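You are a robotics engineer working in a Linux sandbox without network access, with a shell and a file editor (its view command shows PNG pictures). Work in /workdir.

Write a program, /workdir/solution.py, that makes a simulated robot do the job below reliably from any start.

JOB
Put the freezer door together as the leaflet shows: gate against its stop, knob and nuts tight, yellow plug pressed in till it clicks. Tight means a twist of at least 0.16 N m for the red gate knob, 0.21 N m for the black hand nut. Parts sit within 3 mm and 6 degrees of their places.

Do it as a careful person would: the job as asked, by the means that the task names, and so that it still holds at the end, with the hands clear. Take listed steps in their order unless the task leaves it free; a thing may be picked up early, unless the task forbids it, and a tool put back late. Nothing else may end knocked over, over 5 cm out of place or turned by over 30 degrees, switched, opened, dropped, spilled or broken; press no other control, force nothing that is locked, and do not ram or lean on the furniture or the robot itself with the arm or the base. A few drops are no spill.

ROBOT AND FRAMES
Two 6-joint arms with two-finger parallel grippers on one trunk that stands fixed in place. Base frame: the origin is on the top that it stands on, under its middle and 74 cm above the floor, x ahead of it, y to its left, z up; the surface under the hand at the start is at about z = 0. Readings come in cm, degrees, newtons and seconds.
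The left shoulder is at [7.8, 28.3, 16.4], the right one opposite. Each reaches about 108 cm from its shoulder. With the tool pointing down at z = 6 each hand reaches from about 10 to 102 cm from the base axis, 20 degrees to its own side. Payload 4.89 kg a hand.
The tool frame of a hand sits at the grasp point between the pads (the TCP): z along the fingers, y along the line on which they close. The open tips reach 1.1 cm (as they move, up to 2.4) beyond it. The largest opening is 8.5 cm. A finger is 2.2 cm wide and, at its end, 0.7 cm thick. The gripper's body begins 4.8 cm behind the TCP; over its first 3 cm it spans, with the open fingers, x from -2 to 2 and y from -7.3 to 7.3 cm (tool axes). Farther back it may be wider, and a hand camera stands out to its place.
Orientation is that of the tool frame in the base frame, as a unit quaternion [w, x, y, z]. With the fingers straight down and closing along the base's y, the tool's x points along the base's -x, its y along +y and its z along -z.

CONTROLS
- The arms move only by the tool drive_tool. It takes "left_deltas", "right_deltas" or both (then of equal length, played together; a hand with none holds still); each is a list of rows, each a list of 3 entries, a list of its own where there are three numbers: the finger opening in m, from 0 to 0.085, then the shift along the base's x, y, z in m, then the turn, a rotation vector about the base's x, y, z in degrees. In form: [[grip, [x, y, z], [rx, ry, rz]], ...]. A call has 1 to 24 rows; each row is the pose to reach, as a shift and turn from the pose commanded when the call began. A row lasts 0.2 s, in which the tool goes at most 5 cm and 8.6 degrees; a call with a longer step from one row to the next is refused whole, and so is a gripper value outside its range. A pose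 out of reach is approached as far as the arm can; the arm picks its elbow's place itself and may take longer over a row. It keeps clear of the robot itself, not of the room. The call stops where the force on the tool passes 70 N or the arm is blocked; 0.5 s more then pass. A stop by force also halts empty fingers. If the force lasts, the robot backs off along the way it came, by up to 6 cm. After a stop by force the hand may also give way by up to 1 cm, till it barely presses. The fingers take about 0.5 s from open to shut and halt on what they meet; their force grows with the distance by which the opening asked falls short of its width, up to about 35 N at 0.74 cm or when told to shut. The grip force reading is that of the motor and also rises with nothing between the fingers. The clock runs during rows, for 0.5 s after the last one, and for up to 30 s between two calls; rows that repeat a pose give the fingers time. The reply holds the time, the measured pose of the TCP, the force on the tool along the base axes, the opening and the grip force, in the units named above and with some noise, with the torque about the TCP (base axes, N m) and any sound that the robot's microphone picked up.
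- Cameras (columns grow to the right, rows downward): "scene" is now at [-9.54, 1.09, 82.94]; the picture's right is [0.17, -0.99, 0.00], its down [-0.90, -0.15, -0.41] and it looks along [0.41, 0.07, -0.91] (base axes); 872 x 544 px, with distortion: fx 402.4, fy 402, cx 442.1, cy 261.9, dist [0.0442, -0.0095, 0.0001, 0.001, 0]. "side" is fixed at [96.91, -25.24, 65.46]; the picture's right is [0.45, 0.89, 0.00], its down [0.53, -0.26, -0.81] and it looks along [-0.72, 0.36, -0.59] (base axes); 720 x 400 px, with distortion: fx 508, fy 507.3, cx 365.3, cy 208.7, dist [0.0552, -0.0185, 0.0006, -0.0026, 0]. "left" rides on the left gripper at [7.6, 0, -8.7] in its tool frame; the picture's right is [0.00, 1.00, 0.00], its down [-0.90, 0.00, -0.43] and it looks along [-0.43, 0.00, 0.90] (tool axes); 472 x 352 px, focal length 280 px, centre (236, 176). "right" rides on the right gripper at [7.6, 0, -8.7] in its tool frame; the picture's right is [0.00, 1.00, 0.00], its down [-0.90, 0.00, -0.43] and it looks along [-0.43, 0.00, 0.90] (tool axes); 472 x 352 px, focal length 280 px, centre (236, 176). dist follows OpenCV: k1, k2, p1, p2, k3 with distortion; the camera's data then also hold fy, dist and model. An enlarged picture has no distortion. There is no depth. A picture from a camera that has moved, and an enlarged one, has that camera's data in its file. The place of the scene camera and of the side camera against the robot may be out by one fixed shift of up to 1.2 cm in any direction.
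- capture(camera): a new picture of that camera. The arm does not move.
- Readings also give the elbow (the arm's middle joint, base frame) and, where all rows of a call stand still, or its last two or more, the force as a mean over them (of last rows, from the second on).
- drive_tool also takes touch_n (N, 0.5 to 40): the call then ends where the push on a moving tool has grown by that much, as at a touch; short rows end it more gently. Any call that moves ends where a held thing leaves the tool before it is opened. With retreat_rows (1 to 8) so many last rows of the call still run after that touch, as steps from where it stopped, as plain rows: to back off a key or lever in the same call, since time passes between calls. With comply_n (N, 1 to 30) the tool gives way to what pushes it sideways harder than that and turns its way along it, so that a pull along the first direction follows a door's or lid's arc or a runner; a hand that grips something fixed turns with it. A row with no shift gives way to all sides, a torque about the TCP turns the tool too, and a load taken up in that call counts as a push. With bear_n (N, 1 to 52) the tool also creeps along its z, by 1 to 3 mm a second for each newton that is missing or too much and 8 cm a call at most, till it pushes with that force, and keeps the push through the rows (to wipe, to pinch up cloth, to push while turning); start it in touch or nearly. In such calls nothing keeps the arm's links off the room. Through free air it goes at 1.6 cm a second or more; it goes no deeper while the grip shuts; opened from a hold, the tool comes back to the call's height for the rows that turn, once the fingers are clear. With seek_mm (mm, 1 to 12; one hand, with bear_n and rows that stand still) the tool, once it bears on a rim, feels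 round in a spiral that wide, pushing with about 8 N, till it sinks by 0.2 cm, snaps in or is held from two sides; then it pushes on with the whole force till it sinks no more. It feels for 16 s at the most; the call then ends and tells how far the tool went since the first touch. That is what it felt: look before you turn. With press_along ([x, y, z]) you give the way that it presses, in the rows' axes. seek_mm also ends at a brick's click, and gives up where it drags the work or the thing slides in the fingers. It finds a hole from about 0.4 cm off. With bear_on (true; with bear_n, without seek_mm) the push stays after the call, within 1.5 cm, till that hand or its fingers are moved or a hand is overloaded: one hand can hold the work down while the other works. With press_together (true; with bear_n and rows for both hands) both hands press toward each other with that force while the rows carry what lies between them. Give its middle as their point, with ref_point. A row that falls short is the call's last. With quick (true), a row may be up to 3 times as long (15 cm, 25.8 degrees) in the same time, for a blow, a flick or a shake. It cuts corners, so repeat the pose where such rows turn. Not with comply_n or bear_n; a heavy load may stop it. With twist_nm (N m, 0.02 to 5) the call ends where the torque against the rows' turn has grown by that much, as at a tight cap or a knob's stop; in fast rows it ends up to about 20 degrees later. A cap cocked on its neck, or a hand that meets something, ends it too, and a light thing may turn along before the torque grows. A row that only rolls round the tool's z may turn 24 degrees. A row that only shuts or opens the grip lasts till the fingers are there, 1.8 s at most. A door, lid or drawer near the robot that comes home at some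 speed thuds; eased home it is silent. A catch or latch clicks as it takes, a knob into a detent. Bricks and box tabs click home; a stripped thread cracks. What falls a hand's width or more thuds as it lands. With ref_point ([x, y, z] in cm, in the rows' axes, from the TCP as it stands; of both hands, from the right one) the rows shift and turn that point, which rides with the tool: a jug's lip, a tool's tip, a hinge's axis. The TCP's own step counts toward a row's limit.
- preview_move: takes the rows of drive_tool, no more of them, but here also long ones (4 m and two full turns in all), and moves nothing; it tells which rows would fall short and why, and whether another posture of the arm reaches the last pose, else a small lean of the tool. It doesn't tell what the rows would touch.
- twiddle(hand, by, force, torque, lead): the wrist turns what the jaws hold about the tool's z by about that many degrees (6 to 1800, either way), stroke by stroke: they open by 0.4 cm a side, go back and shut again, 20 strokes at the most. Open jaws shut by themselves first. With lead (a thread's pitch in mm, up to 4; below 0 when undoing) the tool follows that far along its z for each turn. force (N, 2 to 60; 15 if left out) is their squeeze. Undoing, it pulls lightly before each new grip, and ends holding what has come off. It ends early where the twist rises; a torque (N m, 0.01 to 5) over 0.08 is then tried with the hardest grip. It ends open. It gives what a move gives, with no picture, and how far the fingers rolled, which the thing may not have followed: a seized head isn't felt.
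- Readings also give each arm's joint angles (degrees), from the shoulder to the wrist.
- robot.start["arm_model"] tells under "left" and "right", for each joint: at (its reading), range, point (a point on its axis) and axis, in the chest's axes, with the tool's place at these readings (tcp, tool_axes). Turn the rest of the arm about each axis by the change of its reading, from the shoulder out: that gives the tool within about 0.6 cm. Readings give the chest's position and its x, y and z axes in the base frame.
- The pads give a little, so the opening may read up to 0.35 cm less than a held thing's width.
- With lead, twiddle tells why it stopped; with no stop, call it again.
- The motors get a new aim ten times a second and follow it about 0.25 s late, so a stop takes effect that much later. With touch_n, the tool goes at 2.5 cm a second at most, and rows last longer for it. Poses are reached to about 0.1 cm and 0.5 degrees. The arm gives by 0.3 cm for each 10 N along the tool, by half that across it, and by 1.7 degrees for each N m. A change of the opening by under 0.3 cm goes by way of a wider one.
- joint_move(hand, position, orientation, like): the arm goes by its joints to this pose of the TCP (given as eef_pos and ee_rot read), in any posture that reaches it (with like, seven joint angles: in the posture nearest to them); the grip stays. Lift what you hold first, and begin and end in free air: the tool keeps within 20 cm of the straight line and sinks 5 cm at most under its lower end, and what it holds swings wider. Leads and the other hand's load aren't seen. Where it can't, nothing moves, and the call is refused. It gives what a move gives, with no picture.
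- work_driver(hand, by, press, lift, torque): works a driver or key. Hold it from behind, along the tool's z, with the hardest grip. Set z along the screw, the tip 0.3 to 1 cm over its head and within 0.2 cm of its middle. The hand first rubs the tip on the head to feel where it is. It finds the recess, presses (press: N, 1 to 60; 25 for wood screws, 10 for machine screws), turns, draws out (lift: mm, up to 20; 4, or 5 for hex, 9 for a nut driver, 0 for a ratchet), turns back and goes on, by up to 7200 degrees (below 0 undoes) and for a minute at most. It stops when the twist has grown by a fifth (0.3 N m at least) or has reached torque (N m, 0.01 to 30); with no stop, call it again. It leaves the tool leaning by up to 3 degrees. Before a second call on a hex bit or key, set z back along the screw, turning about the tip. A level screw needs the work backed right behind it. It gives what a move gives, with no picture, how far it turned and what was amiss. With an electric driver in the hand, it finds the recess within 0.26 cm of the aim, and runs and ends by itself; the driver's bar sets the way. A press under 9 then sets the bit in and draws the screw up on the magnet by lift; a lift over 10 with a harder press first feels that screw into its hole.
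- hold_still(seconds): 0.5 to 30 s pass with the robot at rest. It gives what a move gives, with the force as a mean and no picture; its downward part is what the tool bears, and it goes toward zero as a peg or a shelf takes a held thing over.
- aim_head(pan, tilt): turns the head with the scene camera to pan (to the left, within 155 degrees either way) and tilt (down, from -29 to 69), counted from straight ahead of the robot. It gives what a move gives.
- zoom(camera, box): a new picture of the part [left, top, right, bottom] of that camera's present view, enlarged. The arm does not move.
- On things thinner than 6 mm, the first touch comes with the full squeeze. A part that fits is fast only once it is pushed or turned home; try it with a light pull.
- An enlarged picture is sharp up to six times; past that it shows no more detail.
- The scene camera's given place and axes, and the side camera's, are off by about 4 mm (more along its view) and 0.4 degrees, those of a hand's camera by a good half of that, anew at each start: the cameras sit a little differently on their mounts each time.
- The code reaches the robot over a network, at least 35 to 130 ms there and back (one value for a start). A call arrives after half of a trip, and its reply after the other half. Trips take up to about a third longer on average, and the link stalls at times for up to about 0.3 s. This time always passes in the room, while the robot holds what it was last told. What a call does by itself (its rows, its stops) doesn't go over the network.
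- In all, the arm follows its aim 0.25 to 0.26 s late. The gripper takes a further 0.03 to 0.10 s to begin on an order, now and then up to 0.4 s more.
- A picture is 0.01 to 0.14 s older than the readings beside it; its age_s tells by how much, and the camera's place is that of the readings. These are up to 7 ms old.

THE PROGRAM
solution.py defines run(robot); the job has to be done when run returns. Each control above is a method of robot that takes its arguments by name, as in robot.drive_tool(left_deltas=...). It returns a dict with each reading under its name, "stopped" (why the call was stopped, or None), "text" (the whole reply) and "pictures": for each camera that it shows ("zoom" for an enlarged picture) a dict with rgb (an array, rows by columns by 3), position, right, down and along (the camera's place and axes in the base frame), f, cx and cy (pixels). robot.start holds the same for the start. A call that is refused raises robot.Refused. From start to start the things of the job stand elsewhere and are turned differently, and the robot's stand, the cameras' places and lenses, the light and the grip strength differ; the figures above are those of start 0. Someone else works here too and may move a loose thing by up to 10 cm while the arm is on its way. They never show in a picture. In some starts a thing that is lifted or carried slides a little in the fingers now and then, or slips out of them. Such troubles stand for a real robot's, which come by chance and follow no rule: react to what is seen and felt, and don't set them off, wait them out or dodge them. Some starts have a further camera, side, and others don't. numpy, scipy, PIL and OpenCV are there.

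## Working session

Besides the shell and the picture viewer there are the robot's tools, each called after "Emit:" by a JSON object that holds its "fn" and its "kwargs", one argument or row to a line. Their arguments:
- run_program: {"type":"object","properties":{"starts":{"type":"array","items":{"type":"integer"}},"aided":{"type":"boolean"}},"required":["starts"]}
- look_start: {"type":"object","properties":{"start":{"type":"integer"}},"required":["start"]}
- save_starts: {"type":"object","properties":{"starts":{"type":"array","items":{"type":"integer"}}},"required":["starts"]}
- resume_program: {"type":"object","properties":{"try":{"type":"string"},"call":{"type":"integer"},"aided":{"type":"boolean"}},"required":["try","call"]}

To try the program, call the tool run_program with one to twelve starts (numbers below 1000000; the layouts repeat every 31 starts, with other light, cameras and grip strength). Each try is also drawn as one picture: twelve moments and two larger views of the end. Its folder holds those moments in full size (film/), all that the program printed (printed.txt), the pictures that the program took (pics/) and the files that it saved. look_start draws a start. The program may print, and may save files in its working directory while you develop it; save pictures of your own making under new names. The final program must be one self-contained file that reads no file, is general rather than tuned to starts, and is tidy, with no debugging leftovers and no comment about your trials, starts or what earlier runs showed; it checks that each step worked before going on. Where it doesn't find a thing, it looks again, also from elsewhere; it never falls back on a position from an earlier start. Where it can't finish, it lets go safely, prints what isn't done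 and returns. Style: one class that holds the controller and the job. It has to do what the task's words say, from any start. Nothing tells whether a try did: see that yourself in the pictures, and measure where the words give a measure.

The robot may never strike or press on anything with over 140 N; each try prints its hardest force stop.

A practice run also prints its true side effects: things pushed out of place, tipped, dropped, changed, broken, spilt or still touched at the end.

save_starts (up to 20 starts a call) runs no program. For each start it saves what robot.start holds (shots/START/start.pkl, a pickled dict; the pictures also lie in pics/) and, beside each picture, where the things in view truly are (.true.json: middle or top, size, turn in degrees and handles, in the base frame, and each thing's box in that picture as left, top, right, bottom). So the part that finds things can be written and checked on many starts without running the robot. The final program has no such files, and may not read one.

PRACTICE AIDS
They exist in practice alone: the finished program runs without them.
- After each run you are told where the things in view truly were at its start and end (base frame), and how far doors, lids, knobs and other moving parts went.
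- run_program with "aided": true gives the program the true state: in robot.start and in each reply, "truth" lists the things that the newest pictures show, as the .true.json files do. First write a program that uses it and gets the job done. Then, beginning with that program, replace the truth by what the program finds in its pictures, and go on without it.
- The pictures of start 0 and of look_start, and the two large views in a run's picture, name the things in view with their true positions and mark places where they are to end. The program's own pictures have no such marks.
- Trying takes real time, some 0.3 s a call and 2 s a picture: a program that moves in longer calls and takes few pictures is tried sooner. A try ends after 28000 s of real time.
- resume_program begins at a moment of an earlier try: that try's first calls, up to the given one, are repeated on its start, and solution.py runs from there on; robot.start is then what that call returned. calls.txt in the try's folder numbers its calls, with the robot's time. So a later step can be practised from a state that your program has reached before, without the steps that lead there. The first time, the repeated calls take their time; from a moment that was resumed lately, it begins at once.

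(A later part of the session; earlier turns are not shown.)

```bash
cd /workdir && cat src/40_handle.py src/50_finish.py src/60_job.py src/90_run.py; cat dev.py exp.py
```

```text
    # ------------------------------------------------------------------ picking and placing

    def held(self):
        """The part in the hand."""
        return Record(kind=self.load.kind, pose=self.pose(self.load.hand) @ self.load.grip)

    def fetch(self, step):
        """Takes the step's part in a grip that can seat it."""
        for _ in range(10):
            if self.missing(step.kind):
                self.search([step.kind], step)
            part = next((part for part in self.loose if part.kind == step.kind), None)
            if part is None:
                self.mistaken = []
                raise RuntimeError(f"the {step.kind} is not in sight")
            way = self.plan(step, part)
            if way is None:
                self.balked = []
                self.doubt(part)
                continue
            self.travel(way.hand, self.above(way.tool), [way.tool], way.hold.opening)
            if part.on_mat and not self.look_at(way.hand, part):
                self.doubt(part)
            elif self.aim(way, part):
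                self.pick(way, part)
                if way.direct:
                    return
                self.set_down(step)
        raise RuntimeError(f"the {step.kind} could not be picked up")

    def doubt(self, part):
        """Drops what was taken for a part, so that the next search looks elsewhere."""
        self.trace("doubt", part.kind, part.pose[:3, 3])
        self.forget(part)
        self.mistaken.append(part)

    def aim(self, way, part):
        """Sets a way of gripping to where the part now lies. Tells whether the hand can go down on it from here."""
        fresh, here = take(part, way.hold, way.lean), self.pose(way.hand)
        if fresh is None or distance(self.above(fresh.tool), here) > 2.5 or angle_between(fresh.tool, here) > 12.0:
            return False
        points = self.obstacles(without=part)
        room = min(hand_gap(way.tool, way.hold.opening, points) - 0.1, 0.0)
        turned = angle_between(fresh.grip, way.grip) > 12.0
        way.tool, way.grip = fresh.tool, fresh.grip
        postures = postures_of(way.hand, np.array([way.tool, self.above(way.tool)]))
        return (not turned and hand_gap(way.tool, way.hold.opening, points) > room
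                and self.clearance(way.hand, postures, self.present(OTHER[way.hand])).min() > -0.3)

    def take_hold(self, way, part):
        """Goes down on a part and shuts the fingers. Tells whether they have met it."""
        hand, tool = way.hand, way.tool
        cloud = place(part.pose, SHAPES[part.kind].cloud)
        over = raised(tool, cloud[:, 2].max() - cloud[:, 2].min() + 0.7)
        self.move(hand, self.above(tool))
        if not self.in_reach(hand, tool[None]):
            self.balk(hand, tool, f"the {hand} hand can't get down to the {part.kind}")
        self.home_in(hand, over)
        if self.move(hand, tool, stride=0.4, hold=1, touch_n=5.0):
            if part.on_mat or distance(self.pose(hand), tool) > 0.7:
                self.upset = True
                return False
            self.shift(hand, 0.1 * UP)
        self.grip(hand, 0.0)
        slack = 0.3 if part.on_mat and tilt_of(part.pose) < 10.0 else 0.55
        return abs(self.width(hand) - way.hold.width) < min(slack, 0.5 * way.hold.width)

    def pick(self, way, part):
        hand = way.hand
        if not self.take_hold(way, part):
            if not part.on_mat:
                self.doubt(part)
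            raise RuntimeError(f"the fingers did not close on the {part.kind}")
        way.grip = frame((inv(self.pose(hand)) @ way.tool)[:3, 3] * [1.0, 0.0, 1.0]) @ way.grip
        way.width, way.tries, self.load = self.width(hand), 0, way
        self.forget(part)
        gripped = fit([self.hand_picture(hand)], part.kind, self.held().pose, (0.15, 0.15, 0, 0, 0, 0), (0.3, 0.15, 0.07))
        self.trace("gripped", gripped)
        way.grip = inv(self.pose(hand)) @ gripped.pose
        if not part.on_mat and self.shift(hand, 1.5 * UP, stride=0.3, touch_n=10.0):
            self.stay(hand)
            self.doubt(part)
            self.load = None
            raise RuntimeError(f"what was taken for the {part.kind} does not come up")
        if self.move(hand, self.above(way.tool), stride=2.5):
            raise RuntimeError(f"the {part.kind} did not come up")

    def let_go(self, hand):
        """Opens the fingers just enough, and goes straight up."""
        if self.load is not None and self.load.hand == hand:
            self.load = None
        start = self.pose(hand)
        self.grip(hand, max(self.width(hand) + RELEASE, self.opening[hand]))
        self.shift(hand, 2.0 * UP, stride=0.7)
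        self.move(hand, self.above(start), hold=1)

    def set_down(self, step=None):
        """Stands the held part on the bench, if possible where it can be taken again for this step."""
        load = self.load
        pose = None if step is None else self.stopover(step, load)
        pose = next(self.stopovers(load), None) if pose is None else pose
        if pose is None:
            self.balked = []
            raise RuntimeError(f"there is no room to set the {load.kind} down")
        tool = pose @ inv(load.grip)
        self.travel(load.hand, self.above(tool), [tool])
        if not self.in_reach(load.hand, tool[None]):
            self.balk(load.hand, tool, f"the {load.hand} hand can't get down to the bench")
        self.move(load.hand, raised(tool, 2.0))
        self.move(load.hand, raised(tool, -1.0), stride=0.2, touch_n=3.0)
        self.stay(load.hand)
        self.loose.insert(0, upright(load.kind, pose))
        self.let_go(load.hand)

    # ------------------------------------------------------------------ seating

    def line_up(self, step):
        """Brings the part over its seat. Gives the tool's pose for seating it, from a fresh look at both."""
        hand = self.load.hand
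        for _ in range(3):
            tool = self.seating(step, self.load, -0.9)
            if tool is None:
                self.load.tries = 2
                raise RuntimeError(f"the {step.kind} can't be seated in this grip")
            seat = inv(self.plate) @ tool @ self.load.grip
            self.travel(hand, self.above(tool), [tool])
            picture = self.hand_picture(hand)
            self.measure_load(picture)
            picture = without(picture, [self.held()], 0.3)
            self.measure_plate(picture)
            aim = self.plate @ frame(self.play(step, picture)) @ seat @ inv(self.load.grip)
            if distance(aim, tool) < 1.5 and angle_between(aim, tool) < 4.0:
                if not self.in_reach(hand, aim[None]):
                    self.balk(hand, aim, f"the {hand} hand can't get down to the {step.kind}'s seat")
                return aim
        raise RuntimeError(f"the {step.kind} could not be lined up")

    def play(self, step, picture):
        """How far from its seat a part is to go down: short of the gate's stop, or onto a loose part as that stands."""
        if not step.stacked:
            return np.array([0.0, step.short, 0.0])
        base = STEPS[len(self.fitted) - 1]
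        offset = self.measure_seated(base, [picture])
        if not within(offset, 0.6):
            if not within(self.measure_seated(base, self.look_round(self.load.hand)), 0.6):
                self.fitted.pop()
                self.upset = True
            raise RuntimeError(f"the {base.kind} is not where it was put")
        return (base.seat @ offset @ inv(base.seat) @ step.seat - step.seat)[:3, 3] * [1.0, 1.0, 0.0]

    def touch(self, step, tool):
        """Lowers the part from just over its seat's rim till it bears. Gives its height then."""
        self.home_in(self.load.hand, raised(tool, step.entry - step.release + 0.8), stride=0.5, touch_n=6.0)
        self.move(self.load.hand, raised(tool, -0.7), stride=0.1 if step.stacked else 0.2, touch_n=3.5)
        self.trace("touched", step)
        return self.held().pose[2, 3]

    def peck(self, step, tool):
        """Finds a hole by light touches, where feeling round would drag or tip what the part goes onto."""
        hand = self.load.hand
        rim = step.entry
        if step.kind == "knob":
            rim = self.touch(step, frame(0.5 * tool[:3, 1]) @ tool)
            self.shift(hand, 0.8 * UP, stride=0.4)
        spots = np.array(list(product(np.linspace(-0.4, 0.4, 41), np.linspace(-0.4, 0.4, 41), [0.0])))
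        belief = np.exp(-norm(spots, axis=1) / 0.09)
        for _ in range(20):
            likeliest = gaussian_filter(belief.reshape(41, 41), 2.5).argmax()
            if self.touch(step, frame(spots[likeliest]) @ tool) < rim - 0.22:
                return True
            tried = (self.pose(hand) - tool)[:3, 3] * [1.0, 1.0, 0.0]
            belief *= 1.0 - 0.85 * np.exp(-(norm(spots - tried, axis=1) / 0.09) ** 2)
            self.shift(hand, 0.8 * UP, stride=0.4)
        return False

    def feel(self, step, tool):
        """Lowers the part, and feels round for the hole if it stands on a rim."""
        hand = self.load.hand
        if self.touch(step, tool) < step.release + 0.17:
            return True
        reply = self.stay(hand, 3, bear_n=7.0, seek_mm=4.0)
        self.trace("sought", step, reply)
        height = self.held().pose[2, 3]
        self.shift(hand, max(step.release - 0.7 - height, 0.0) * UP)
        return height < step.release + (0.7 * (step.entry - step.release) if "it sank" in reply["text"] else 0.17)

    def seat(self, step):
        self.heard = ""
        tool = self.line_up(step)
        self.load.tries += 1
        self.move(self.load.hand, self.above(tool))
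        if not (self.peck if step.stacked else self.feel)(step, tool):
            raise RuntimeError(f"the {step.kind} does not go in")
        self.stay(self.load.hand)

    def take_again(self, step):
        """Grips a part that has been left in its seat. Gives the hand."""
        part = Record(kind=step.kind, on_mat=False, pose=self.plate @ raised(step.seat, step.release - step.seat[2, 3]))
        way = next(self.grasps(part, PARTS[step.kind].holds, least=-0.9), None)
        if way is None:
            self.balked = []
            raise RuntimeError(f"there is no way to take hold of the {step.kind}")
        self.travel(way.hand, self.above(way.tool), [way.tool], way.hold.opening)
        if not self.take_hold(way, part):
            self.entered, self.upset = False, True
            raise RuntimeError(f"the {step.kind} is no longer in its seat")
        return way.hand

    # ------------------------------------------------------------------ pushing, screwing and pressing home

    def push_gate(self, hand):
        """Slides the gate, held by its block or by its knob, against the stop."""
        for force in (5.0, 8.0):
            if not self.shift(hand, -1.0 * self.plate[:3, 1], stride=0.1, touch_n=force):
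                raise RuntimeError("the gate did not meet its stop")
            self.trace("pushed", hand)
            if (inv(self.plate) @ self.pose(hand))[1, 3] < GATE_Y + KNOB_Y + 0.15:
                return

    def twist(self, hand):
        return self.state[hand + "_moment"][2]

    def roll(self, hand, angle, sink=0.0, **options):
        """Sets the fingers, then sinks a little and rolls the tool, clockwise from above, which tightens."""
        here, steps = self.pose(hand), np.linspace(0.0, angle, int(abs(angle) / 23.0) + 2)
        return self.follow(hand, np.array([here, *(raised(here, -sink) @ frame(axes=about_z(steps)))]), **options)

    def roll_range(self, hand, tool):
        """The rolls between which the hand can turn about this pose, after the other arm has made way."""
        posture, rolls = postures_of(hand, tool[None])[0], np.arange(-150.0, 151.0, 10.0)
        postures = posture + np.outer(rolls - posture[3], [0, 0, 0, 1, 0, 0])
        rests = self.making_way(hand, postures[self.clearance(hand, postures) > 0.0])
        if len(rests) and np.abs(rests[0] - self.present(OTHER[hand])).max() > 0.1:
            self.drive(OTHER[hand], rests[:4])
        clear = self.clearance(hand, postures, self.present(OTHER[hand])) > 0.0
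        stretch = np.cumsum(~clear)
        rolls = rolls[clear & (stretch == stretch[np.argmin(np.abs(rolls - posture[3]) + 999.0 * ~clear)])]
        if len(rolls) < 5:
            raise RuntimeError("there is no room to turn the hand")
        return rolls.min(), rolls.max()

    def screw(self, step, hand):
        """Runs a knob or nut down its thread, stroke by stroke with a light grip, and tightens it."""
        hold = PARTS[step.kind].holds[0]
        self.load = None
        self.grip(hand, hold.width + 0.9)
        position = take(Record(kind=step.kind, pose=self.plate @ step.seat), hold).tool[:3, 3] + 0.1 * UP
        low, high = self.roll_range(hand, frame(position, tool_axes(yaw_of(self.pose(hand)))))
        turned = 0.0
        while turned < 10 * 360.0:
            self.opening[hand] = hold.width + 0.9
            self.roll(hand, self.present(hand)[3] - high)
            self.move(hand, frame(position, tool_axes(yaw_of(self.pose(hand)))), hold=1)
            self.opening[hand] = hold.width - 0.45
            stopped = self.roll(hand, high - low, 0.1, twist_nm=0.12)
            turned += high - self.present(hand)[3]
            self.trace("stroke", turned)
            if stopped and self.tighten(step, hand, hold, low):
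                return
        raise RuntimeError(f"the {step.kind} does not take the thread")

    def tighten(self, step, hand, hold, low):
        """Turns on by small steps with the hardest grip. Tells whether the twist has reached what is asked."""
        self.opening[hand] = hold.width + 0.9
        self.roll(hand, min(self.present(hand)[3] - low - 80.0, 0.0))
        idle = np.mean([self.stay(hand, 3)[hand + "_moment"][2] for _ in range(2)])
        self.grip(hand, 0.0)
        twists = [0.0]
        while len(twists) < 40 and min(twists[-2:]) < step.twist + 0.09:
            self.roll(hand, 2.0 if twists[-1] < step.twist + 0.09 else 0.5, hold=2)
            twists.append(self.twist(hand) - idle)
        self.trace("twists", twists)
        return np.minimum(twists[1:], twists[:-1]).max() > step.twist + 0.04

    def press_plug(self, hand):
        for force in (15.0, 30.0):
            if "snap" not in self.heard:
                self.stay(hand, 6, bear_n=force)
        if "snap" not in self.heard:
            raise RuntimeError("the plug did not click")

    # ------------------------------------------------------------------ the job

    def inspect(self, step, hand):
        """Checks by a picture, or in doubt by several, that a part sits in its place."""
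        picture = self.hand_picture(hand)
        self.measure_plate(without(picture, [Record(kind=step.kind, pose=self.plate @ step.seat)], 0.2))
        self.trace("inspect", step, picture)
        slides = step.kind in ("gate", "knob")
        tolerance = 0.2 if slides and not self.upset else 0.35
        if within(self.measure_seated(step, [picture]), 0.75 * tolerance):
            return
        offset = self.measure_seated(step, self.look_round(hand))
        if not within(offset, tolerance):
            self.entered = bool(step.twist) or "snap" in self.heard or (slides and within(offset, 0.8))
            self.upset = True
            raise RuntimeError(f"the {step.name} does not sit in its place")

    def assemble(self, step):
        """Does one step, from wherever an earlier try at it has left off."""
        if self.entered:
            hand = self.take_again(step)
        else:
            if self.load is not None and (self.load.kind != step.kind or not self.load.direct or self.load.tries >= 2):
                self.set_down(next(other for other in STEPS if other.kind == self.load.kind))
            if self.load is None:
                self.fetch(step)
            hand = self.load.hand
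            self.seat(step)
            self.entered = True
        if step.kind == "knob":
            self.push_gate(hand)
        if step.twist:
            self.screw(step, hand)
        if step.kind in ("gate", "knob"):
            self.push_gate(hand)
        if step.kind == "plug":
            self.press_plug(hand)
        self.let_go(hand)
        self.inspect(step, hand)
        self.fitted.append(Record(kind=step.kind, pose=step.seat))
        self.entered, self.upset, self.mistaken, self.balked = False, False, [], []

    def review(self):
        """Looks the finished door over, and pushes the gate home once more if it has shifted."""
        views = self.look_round(self.near_hand())
        knob = next(step for step in STEPS if step.kind == "knob")
        offset = self.measure_seated(knob, views)
        if offset is not None and offset[1, 3] > 0.17:
            hand = self.take_again(knob)
            self.push_gate(hand)
            self.let_go(hand)
            views = self.look_round(hand)
        self.unsure = [step.name for step in STEPS
                       if step.kind in IN_SIGHT and not within(self.measure_seated(step, views), 0.35)]

    def recover(self):
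        """Brings the hands up after a setback. A part that has entered its seat is left there."""
        for hand in HANDS:
            with suppress(*SETBACKS):
                self.stay(hand, 3)
            with suppress(*SETBACKS):
                if self.pose(hand)[2, 3] < FREE_HEIGHT + 5.0:
                    if self.load is None or self.load.hand != hand or self.entered:
                        self.let_go(hand)
                    else:
                        self.move(hand, self.above(self.pose(hand)), stride=1.5)

    def persist(self, action, tries):
        """Repeats an action till it works, and raises its last setback if it never does."""
        for left in reversed(range(tries)):
            try:
                return action()
            except SETBACKS as setback:
                self.trace("TROUBLE", setback)
                self.recover()
                if not left:
                    raise

    def stand_down(self):
        """Puts down what is still held, and takes the arms out of the way."""
        with suppress(*SETBACKS):
            self.persist(lambda: self.load and self.set_down(), 3)
        for hand in HANDS:
            with suppress(*SETBACKS):
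                self.park(hand)

    def work(self):
        try:
            self.first = self.first_picture()
            self.leaflet = find_leaflet([self.first])
            self.persist(self.survey, 3)
            for _ in range(len(STEPS) + 4):
                if len(self.fitted) < len(STEPS):
                    self.persist(lambda: self.assemble(STEPS[len(self.fitted)]), 10)
            self.persist(self.review, 3)
        except SETBACKS as setback:
            print(f"Stopped: {setback}.")
        self.stand_down()
        if len(self.fitted) < len(STEPS):
            print("Not done:", ", ".join(step.name for step in STEPS[len(self.fitted):]))
        elif self.unsure:
            print("Not seen in place at the end:", ", ".join(self.unsure))
        else:
            print("The door is assembled.")


def run(robot):
    DoorAssembler(robot).work()


import time, pickle, re, builtins
LOG = open('log.txt', 'w')
def print(*a, **k): builtins.print(*a, **k, file=LOG, flush=True)
np.set_printoptions(precision=2, suppress=True, linewidth=170)
def true_pose(t):
    k=t['name'].split()[-1]; c=np.array([*t['centre'][:2],0.])
    if k=='plate': return k,frame(c+about_z(t['yaw'])@[1.2,0,0],about_z(t['yaw']))
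    if k=='leaflet': a=t['yaw']+90; return k,frame(c-9.65*about_z(a)[:,0],about_z(a))
    return k,frame(c+UP*t['foot_top_z'][0],about_z(t['yaw']))
class Dev(DoorAssembler):
    show = False
    count = 0
    tag = ''
    calibrated = False
    def __init__(self, robot):
        super().__init__(robot); self.truth = {}; self.t0 = time.time(); self.learn(robot.start); self.ncalls = 0
    def learn(self, r):
        T = r.get('truth') or []
        for name in {t['name'] for t in T}:
            new = [t for t in T if t['name'] == name]
            old = [t for t in self.truth.get(name, []) if all(norm(np.subtract(t['centre'], n['centre'])) > 1.5 for n in new)]
            self.truth[name] = (new + old)[:2 if name.endswith(('nut', 'spring')) else 1]
    def truths(self): return [t for v in self.truth.values() for t in v]
    def call(self, control, **k):
        self.ncalls += 1
        load, self.load = self.load, None
        try: r = super().call(control, **k)
        finally: self.load = load
        self.learn(r)
        if control == 'preview_move' and 'fall short' in r['text']: print('   PREVIEW', r['text'][:260].replace('\n', ' '))
        if 'left_eef_pos' in r:
            h = k.get('hand') or ('left' if 'left_deltas' in k else 'right')
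            self.last = h
            extra = [l for l in r['text'].split('\n') if l and not l.startswith(('left_', 'right_', 'chest', 'head pan', 'time_s')) and 'joints allow' not in l and 'so far' not in l]
            extra = re.sub(r'; the commanded pose[^|]*| \((left|right) hand\)', '', ' | '.join(extra))[:300]
            if self.show or 'short' in extra or (extra and not any(o in k for o in ('touch_n', 'seek_mm', 'twist_nm'))):
                print('  ', self.ncalls, control[:5], h[0], {a: b for a, b in k.items() if 'deltas' not in a and a != 'hand'} or '', 't%.0f' % r['time_s'], r[h+'_eef_pos'], 'yaw%.1f' % yaw_of(self.pose(h)), 'F', r[h+'_force'], 'M', r[h+'_moment'], 'w', r[h+'_gripper_width'], r[h+'_gripper_force'], extra)
            self.check_load()
        return r
    def keep(self, picture, cam, **more):
        self.count += 1; name = 'p%03d_%s_%s' % (self.count, cam, self.tag)
        cv2.imwrite(name + '.jpg', picture.rgb[:, :, ::-1], [cv2.IMWRITE_JPEG_QUALITY, 96, cv2.IMWRITE_JPEG_SAMPLING_FACTOR, cv2.IMWRITE_JPEG_SAMPLING_FACTOR_444])
        d = {k: v for k, v in vars(picture).items() if k not in ('rgb', 'layers', 'blocked')}
        pickle.dump(dict(d, blocked=cv2.imencode('.png', picture.blocked)[1], cam=cam, tag=self.tag, truth=self.truths(), call=self.ncalls, tools={h: self.pose(h) for h in HANDS}, widths={h: self.width(h) for h in HANDS}, mounts=dict(self.mounts), plate=self.plate, fitted=self.fitted, load=self.load, **more), open(name + '.pkl', 'wb'))
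        picture.name = name
        return picture
    def scene_picture(self): return self.keep(super().scene_picture(), 'scene')
    def hand_picture(self, hand, *a, **k): return self.keep(super().hand_picture(hand, *a, **k), hand)
    def believe(self):
        self.loose = []
        for t in self.truths():
            k, P = true_pose(t)
            if k == 'plate': self.plate = P
            elif k == 'leaflet': self.leaflet = P
            elif k != 'carton': self.loose.append(Record(kind=k, pose=P, on_mat=True))
    def near_truth(self, kind, pose):
        c = place(pose, SHAPES[kind].cloud); m = (c.min(0) + c.max(0)) / 2 if tilt_of(pose) > 8 else place(pose, SHAPES[kind].middle); T = [t for t in self.truths() if t['name'].endswith(kind)]
        if not T: return 'no truth'
        t = min(T, key=lambda t: norm(t['centre'] - m))
        return 'err%s yaw%.0f tilt%s' % (m - t['centre'], wrap(yaw_of(pose) - t['yaw'], PARTS[kind].period) if PARTS[kind].period else 0, t['tilt'])
    def trace(self, what, *a):
        pre = '%4d %-7s' % (self.ncalls, what)
        if what == 'look': print(pre, 's%.2f a%.2f v%.2f' % (a[0].score, a[1].agree, a[1].seen), a[1].pose[:2, 3], self.near_truth(a[1].kind, a[1].pose))
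        elif what == 'plate': print(pre, 'a%.2f v%.2f' % (a[0].agree, a[0].seen), 'moved', (a[0].pose - self.plate)[:2, 3], '%.2f' % wrap(yaw_of(a[0].pose) - yaw_of(self.plate)))
        elif what == 'load':
            m = SHAPES[self.load.kind].middle
            if len(a) > 1: pre += ' [z %.2f a%.2f]' % ((a[1].pose - self.load.grip)[2, 3], a[1].agree)
            print(pre, 'a%.2f v%.2f' % (a[0].agree, a[0].seen), 'd', place(a[0].pose, m) - place(self.load.grip, m), rotvec(a[0].pose[:3, :3] @ self.load.grip[:3, :3].T), 'w', self.width(self.load.hand), self.near_truth(self.load.kind, self.held().pose))
        elif what == 'gripped': h = self.load.hand; print(pre, 'a%.2f' % a[0].agree, (inv(self.pose(h)) @ a[0].pose - self.load.grip)[:3, 3], 'g%.0f' % self.state[h + '_gripper_force'], self.near_truth(self.load.kind, self.held().pose))
        elif what == 'dropped':
            print(pre, self.load.kind, 'at', self.held().pose[:3, 3], 'plate', self.plate[:2, 3])
        elif what == 'noted':
            if self.calibrated or a[0].score < .45: print(pre, a[0].kind, 's%.2f' % a[0].score, middle_of(a[0]), 'tilt%.0f' % tilt_of(a[0].pose), 'mat' if a[0].on_mat else 'plate', self.near_truth(a[0].kind, a[0].pose))
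        elif what == 'calib': print(pre, 'a%.2f' % a[0].agree, a[0].mount[:3, 3])
        elif what == 'seated':
            st, r, n = a; seat = self.plate @ st.seat; print(pre, st.name, n, 's%.2f a%.2f v%.2f' % (r.score, r.agree, r.seen), (inv(seat) @ r.pose)[:3, 3], 'tilt%.1f' % tilt_of(r.pose))
        elif what == 'TROUBLE':
            print(pre, repr(a[0]), '' if isinstance(a[0], RuntimeError) else __import__('traceback').format_exc())
        elif what == 'lifted':
            self.tag = self.load.kind + '_' + what; p = self.hand_picture(self.load.hand); self.tag = self.load.kind
            self.trace('load', fit([Record(**{**vars(p), 'pose': self.mounts[self.load.hand]})], self.load.kind, self.load.grip, IN_FINGERS, (0.3, 0.15, 0.07)))
        elif what in ('touched', 'sought'): print(pre, (inv(self.plate @ a[0].seat) @ self.held().pose)[:3, 3], 'z%.2f' % self.held().pose[2, 3], self.force(self.load.hand), *[str(r['stopped'])[28:110] for r in a[1:]])
        elif what == 'pushed': print(pre, (inv(self.plate) @ self.pose(a[0]))[:3, 3])
        elif what == 'stroke':
            h = self.last; print('(%.0f F%.0f g%.0f M%.2f)' % (a[0], norm(self.force(h)), self.state[h + '_gripper_force'], self.twist(h)), end=' ')
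        elif what == 'twists': print(pre, np.array(a[0]))
        elif what == 'inspect':
            st, p = a; seat = self.plate @ st.seat
            print(pre, st.name, self.near_truth(st.kind, seat), self.heard, 't%.0f real%.0f' % (self.state['time_s'], time.time() - self.t0))
        else: print(pre, *a)
    def balk(self, hand, pose, reason):
        print('   BALK', reason, pose[:3, 3], 'at', self.pose(hand)[:3, 3], self.force(hand), re.sub(r'(left_|right_|chest|head pan|time_s).*\n?', '', self.state['text'])[:200]); super().balk(hand, pose, reason)
    def survey(self):
        super().survey(); self.calibrated = True; print('survey ends', self.ends, 'shift', self.scene_shift[:2, 3], [(q.kind, round(q.score, 2)) for q in self.loose if q.score < .45], [k for k in SEARCH_ORDER if self.missing(k)],
            [(q.kind, q.pose[:2, 3]) for q in self.loose if min([distance(q.pose, true_pose(t)[1]) for t in self.truths() if t['name'].endswith(q.kind)], default=0) > 1.5])
    def assemble(self, step):
        self.tag = step.kind; return super().assemble(step)
    def pick(self, way, part):
        print('%4d PICK' % self.ncalls, part.kind, way.hand, 'lean%.0f' % way.lean, 'w%.1f' % way.hold.width, 'tilt%.0f' % tilt_of(part.pose), '' if way.direct else 'shift'); return super().pick(way, part)
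def run(robot):
    d = Dev(robot); d.work()
```

```bash
cd /workdir && sed -n '/205 /,$p' runs/031_start2/log.txt | tail -n +1 | awk '/PICK bar/{f=1} f' | cut -c1-330 | head -50; grep -n "PICK" runs/031_start2/log.txt; ls runs/031_start2 | head -60
```

```text
5:  59 PICK seal right lean-35 w0.9 tilt0 shift
8:  79 PICK seal right lean0 w0.9 tilt0 
18: 107 PICK gate right lean0 w3.2 tilt0 
28: 134 PICK knob right lean-35 w2.9 tilt0 shift
31: 155 PICK knob right lean0 w2.9 tilt0 
45: 221 PICK bar right lean0 w2.2 tilt0 
51: 231 PICK bar right lean0 w2.2 tilt0 
57: 238 PICK bar right lean0 w2.2 tilt0 shift
calls.txt
film
film.png
log.txt
p001_scene_.jpg
p001_scene_.pkl
p002_left_.jpg
p002_left_.pkl
p003_left_.jpg
p003_left_.pkl
p004_left_.jpg
p004_left_.pkl
p005_left_.jpg
p005_left_.pkl
p006_right_.jpg
p006_right_.pkl
p007_right_.jpg
p007_right_.pkl
p008_right_.jpg
p008_right_.pkl
p009_right_.jpg
p009_right_.pkl
p010_scene_.jpg
p010_scene_.pkl
p011_right_seal.jpg
p011_right_seal.pkl
p012_right_seal.jpg
p012_right_seal.pkl
p013_right_seal.jpg
p013_right_seal.pkl
p014_right_seal.jpg
p014_right_seal.pkl
p015_right_seal.jpg
p015_right_seal.pkl
p016_right_seal.jpg
p016_right_seal.pkl
p017_right_gate.jpg
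p017_right_gate.pkl
p018_right_gate.jpg
p018_right_gate.pkl
p019_right_gate.jpg
p019_right_gate.pkl
p020_right_gate.jpg
p020_right_gate.pkl
p021_right_knob.jpg
p021_right_knob.pkl
p022_right_knob.jpg
p022_right_knob.pkl
p023_right_knob.jpg
p023_right_knob.pkl
p024_right_knob.jpg
p024_right_knob.pkl
p025_right_knob.jpg
p025_right_knob.pkl
p026_right_knob.jpg
p026_right_knob.pkl
p027_right_bar.jpg
p027_right_bar.pkl
p028_right_bar.jpg
p028_right_bar.pkl
```

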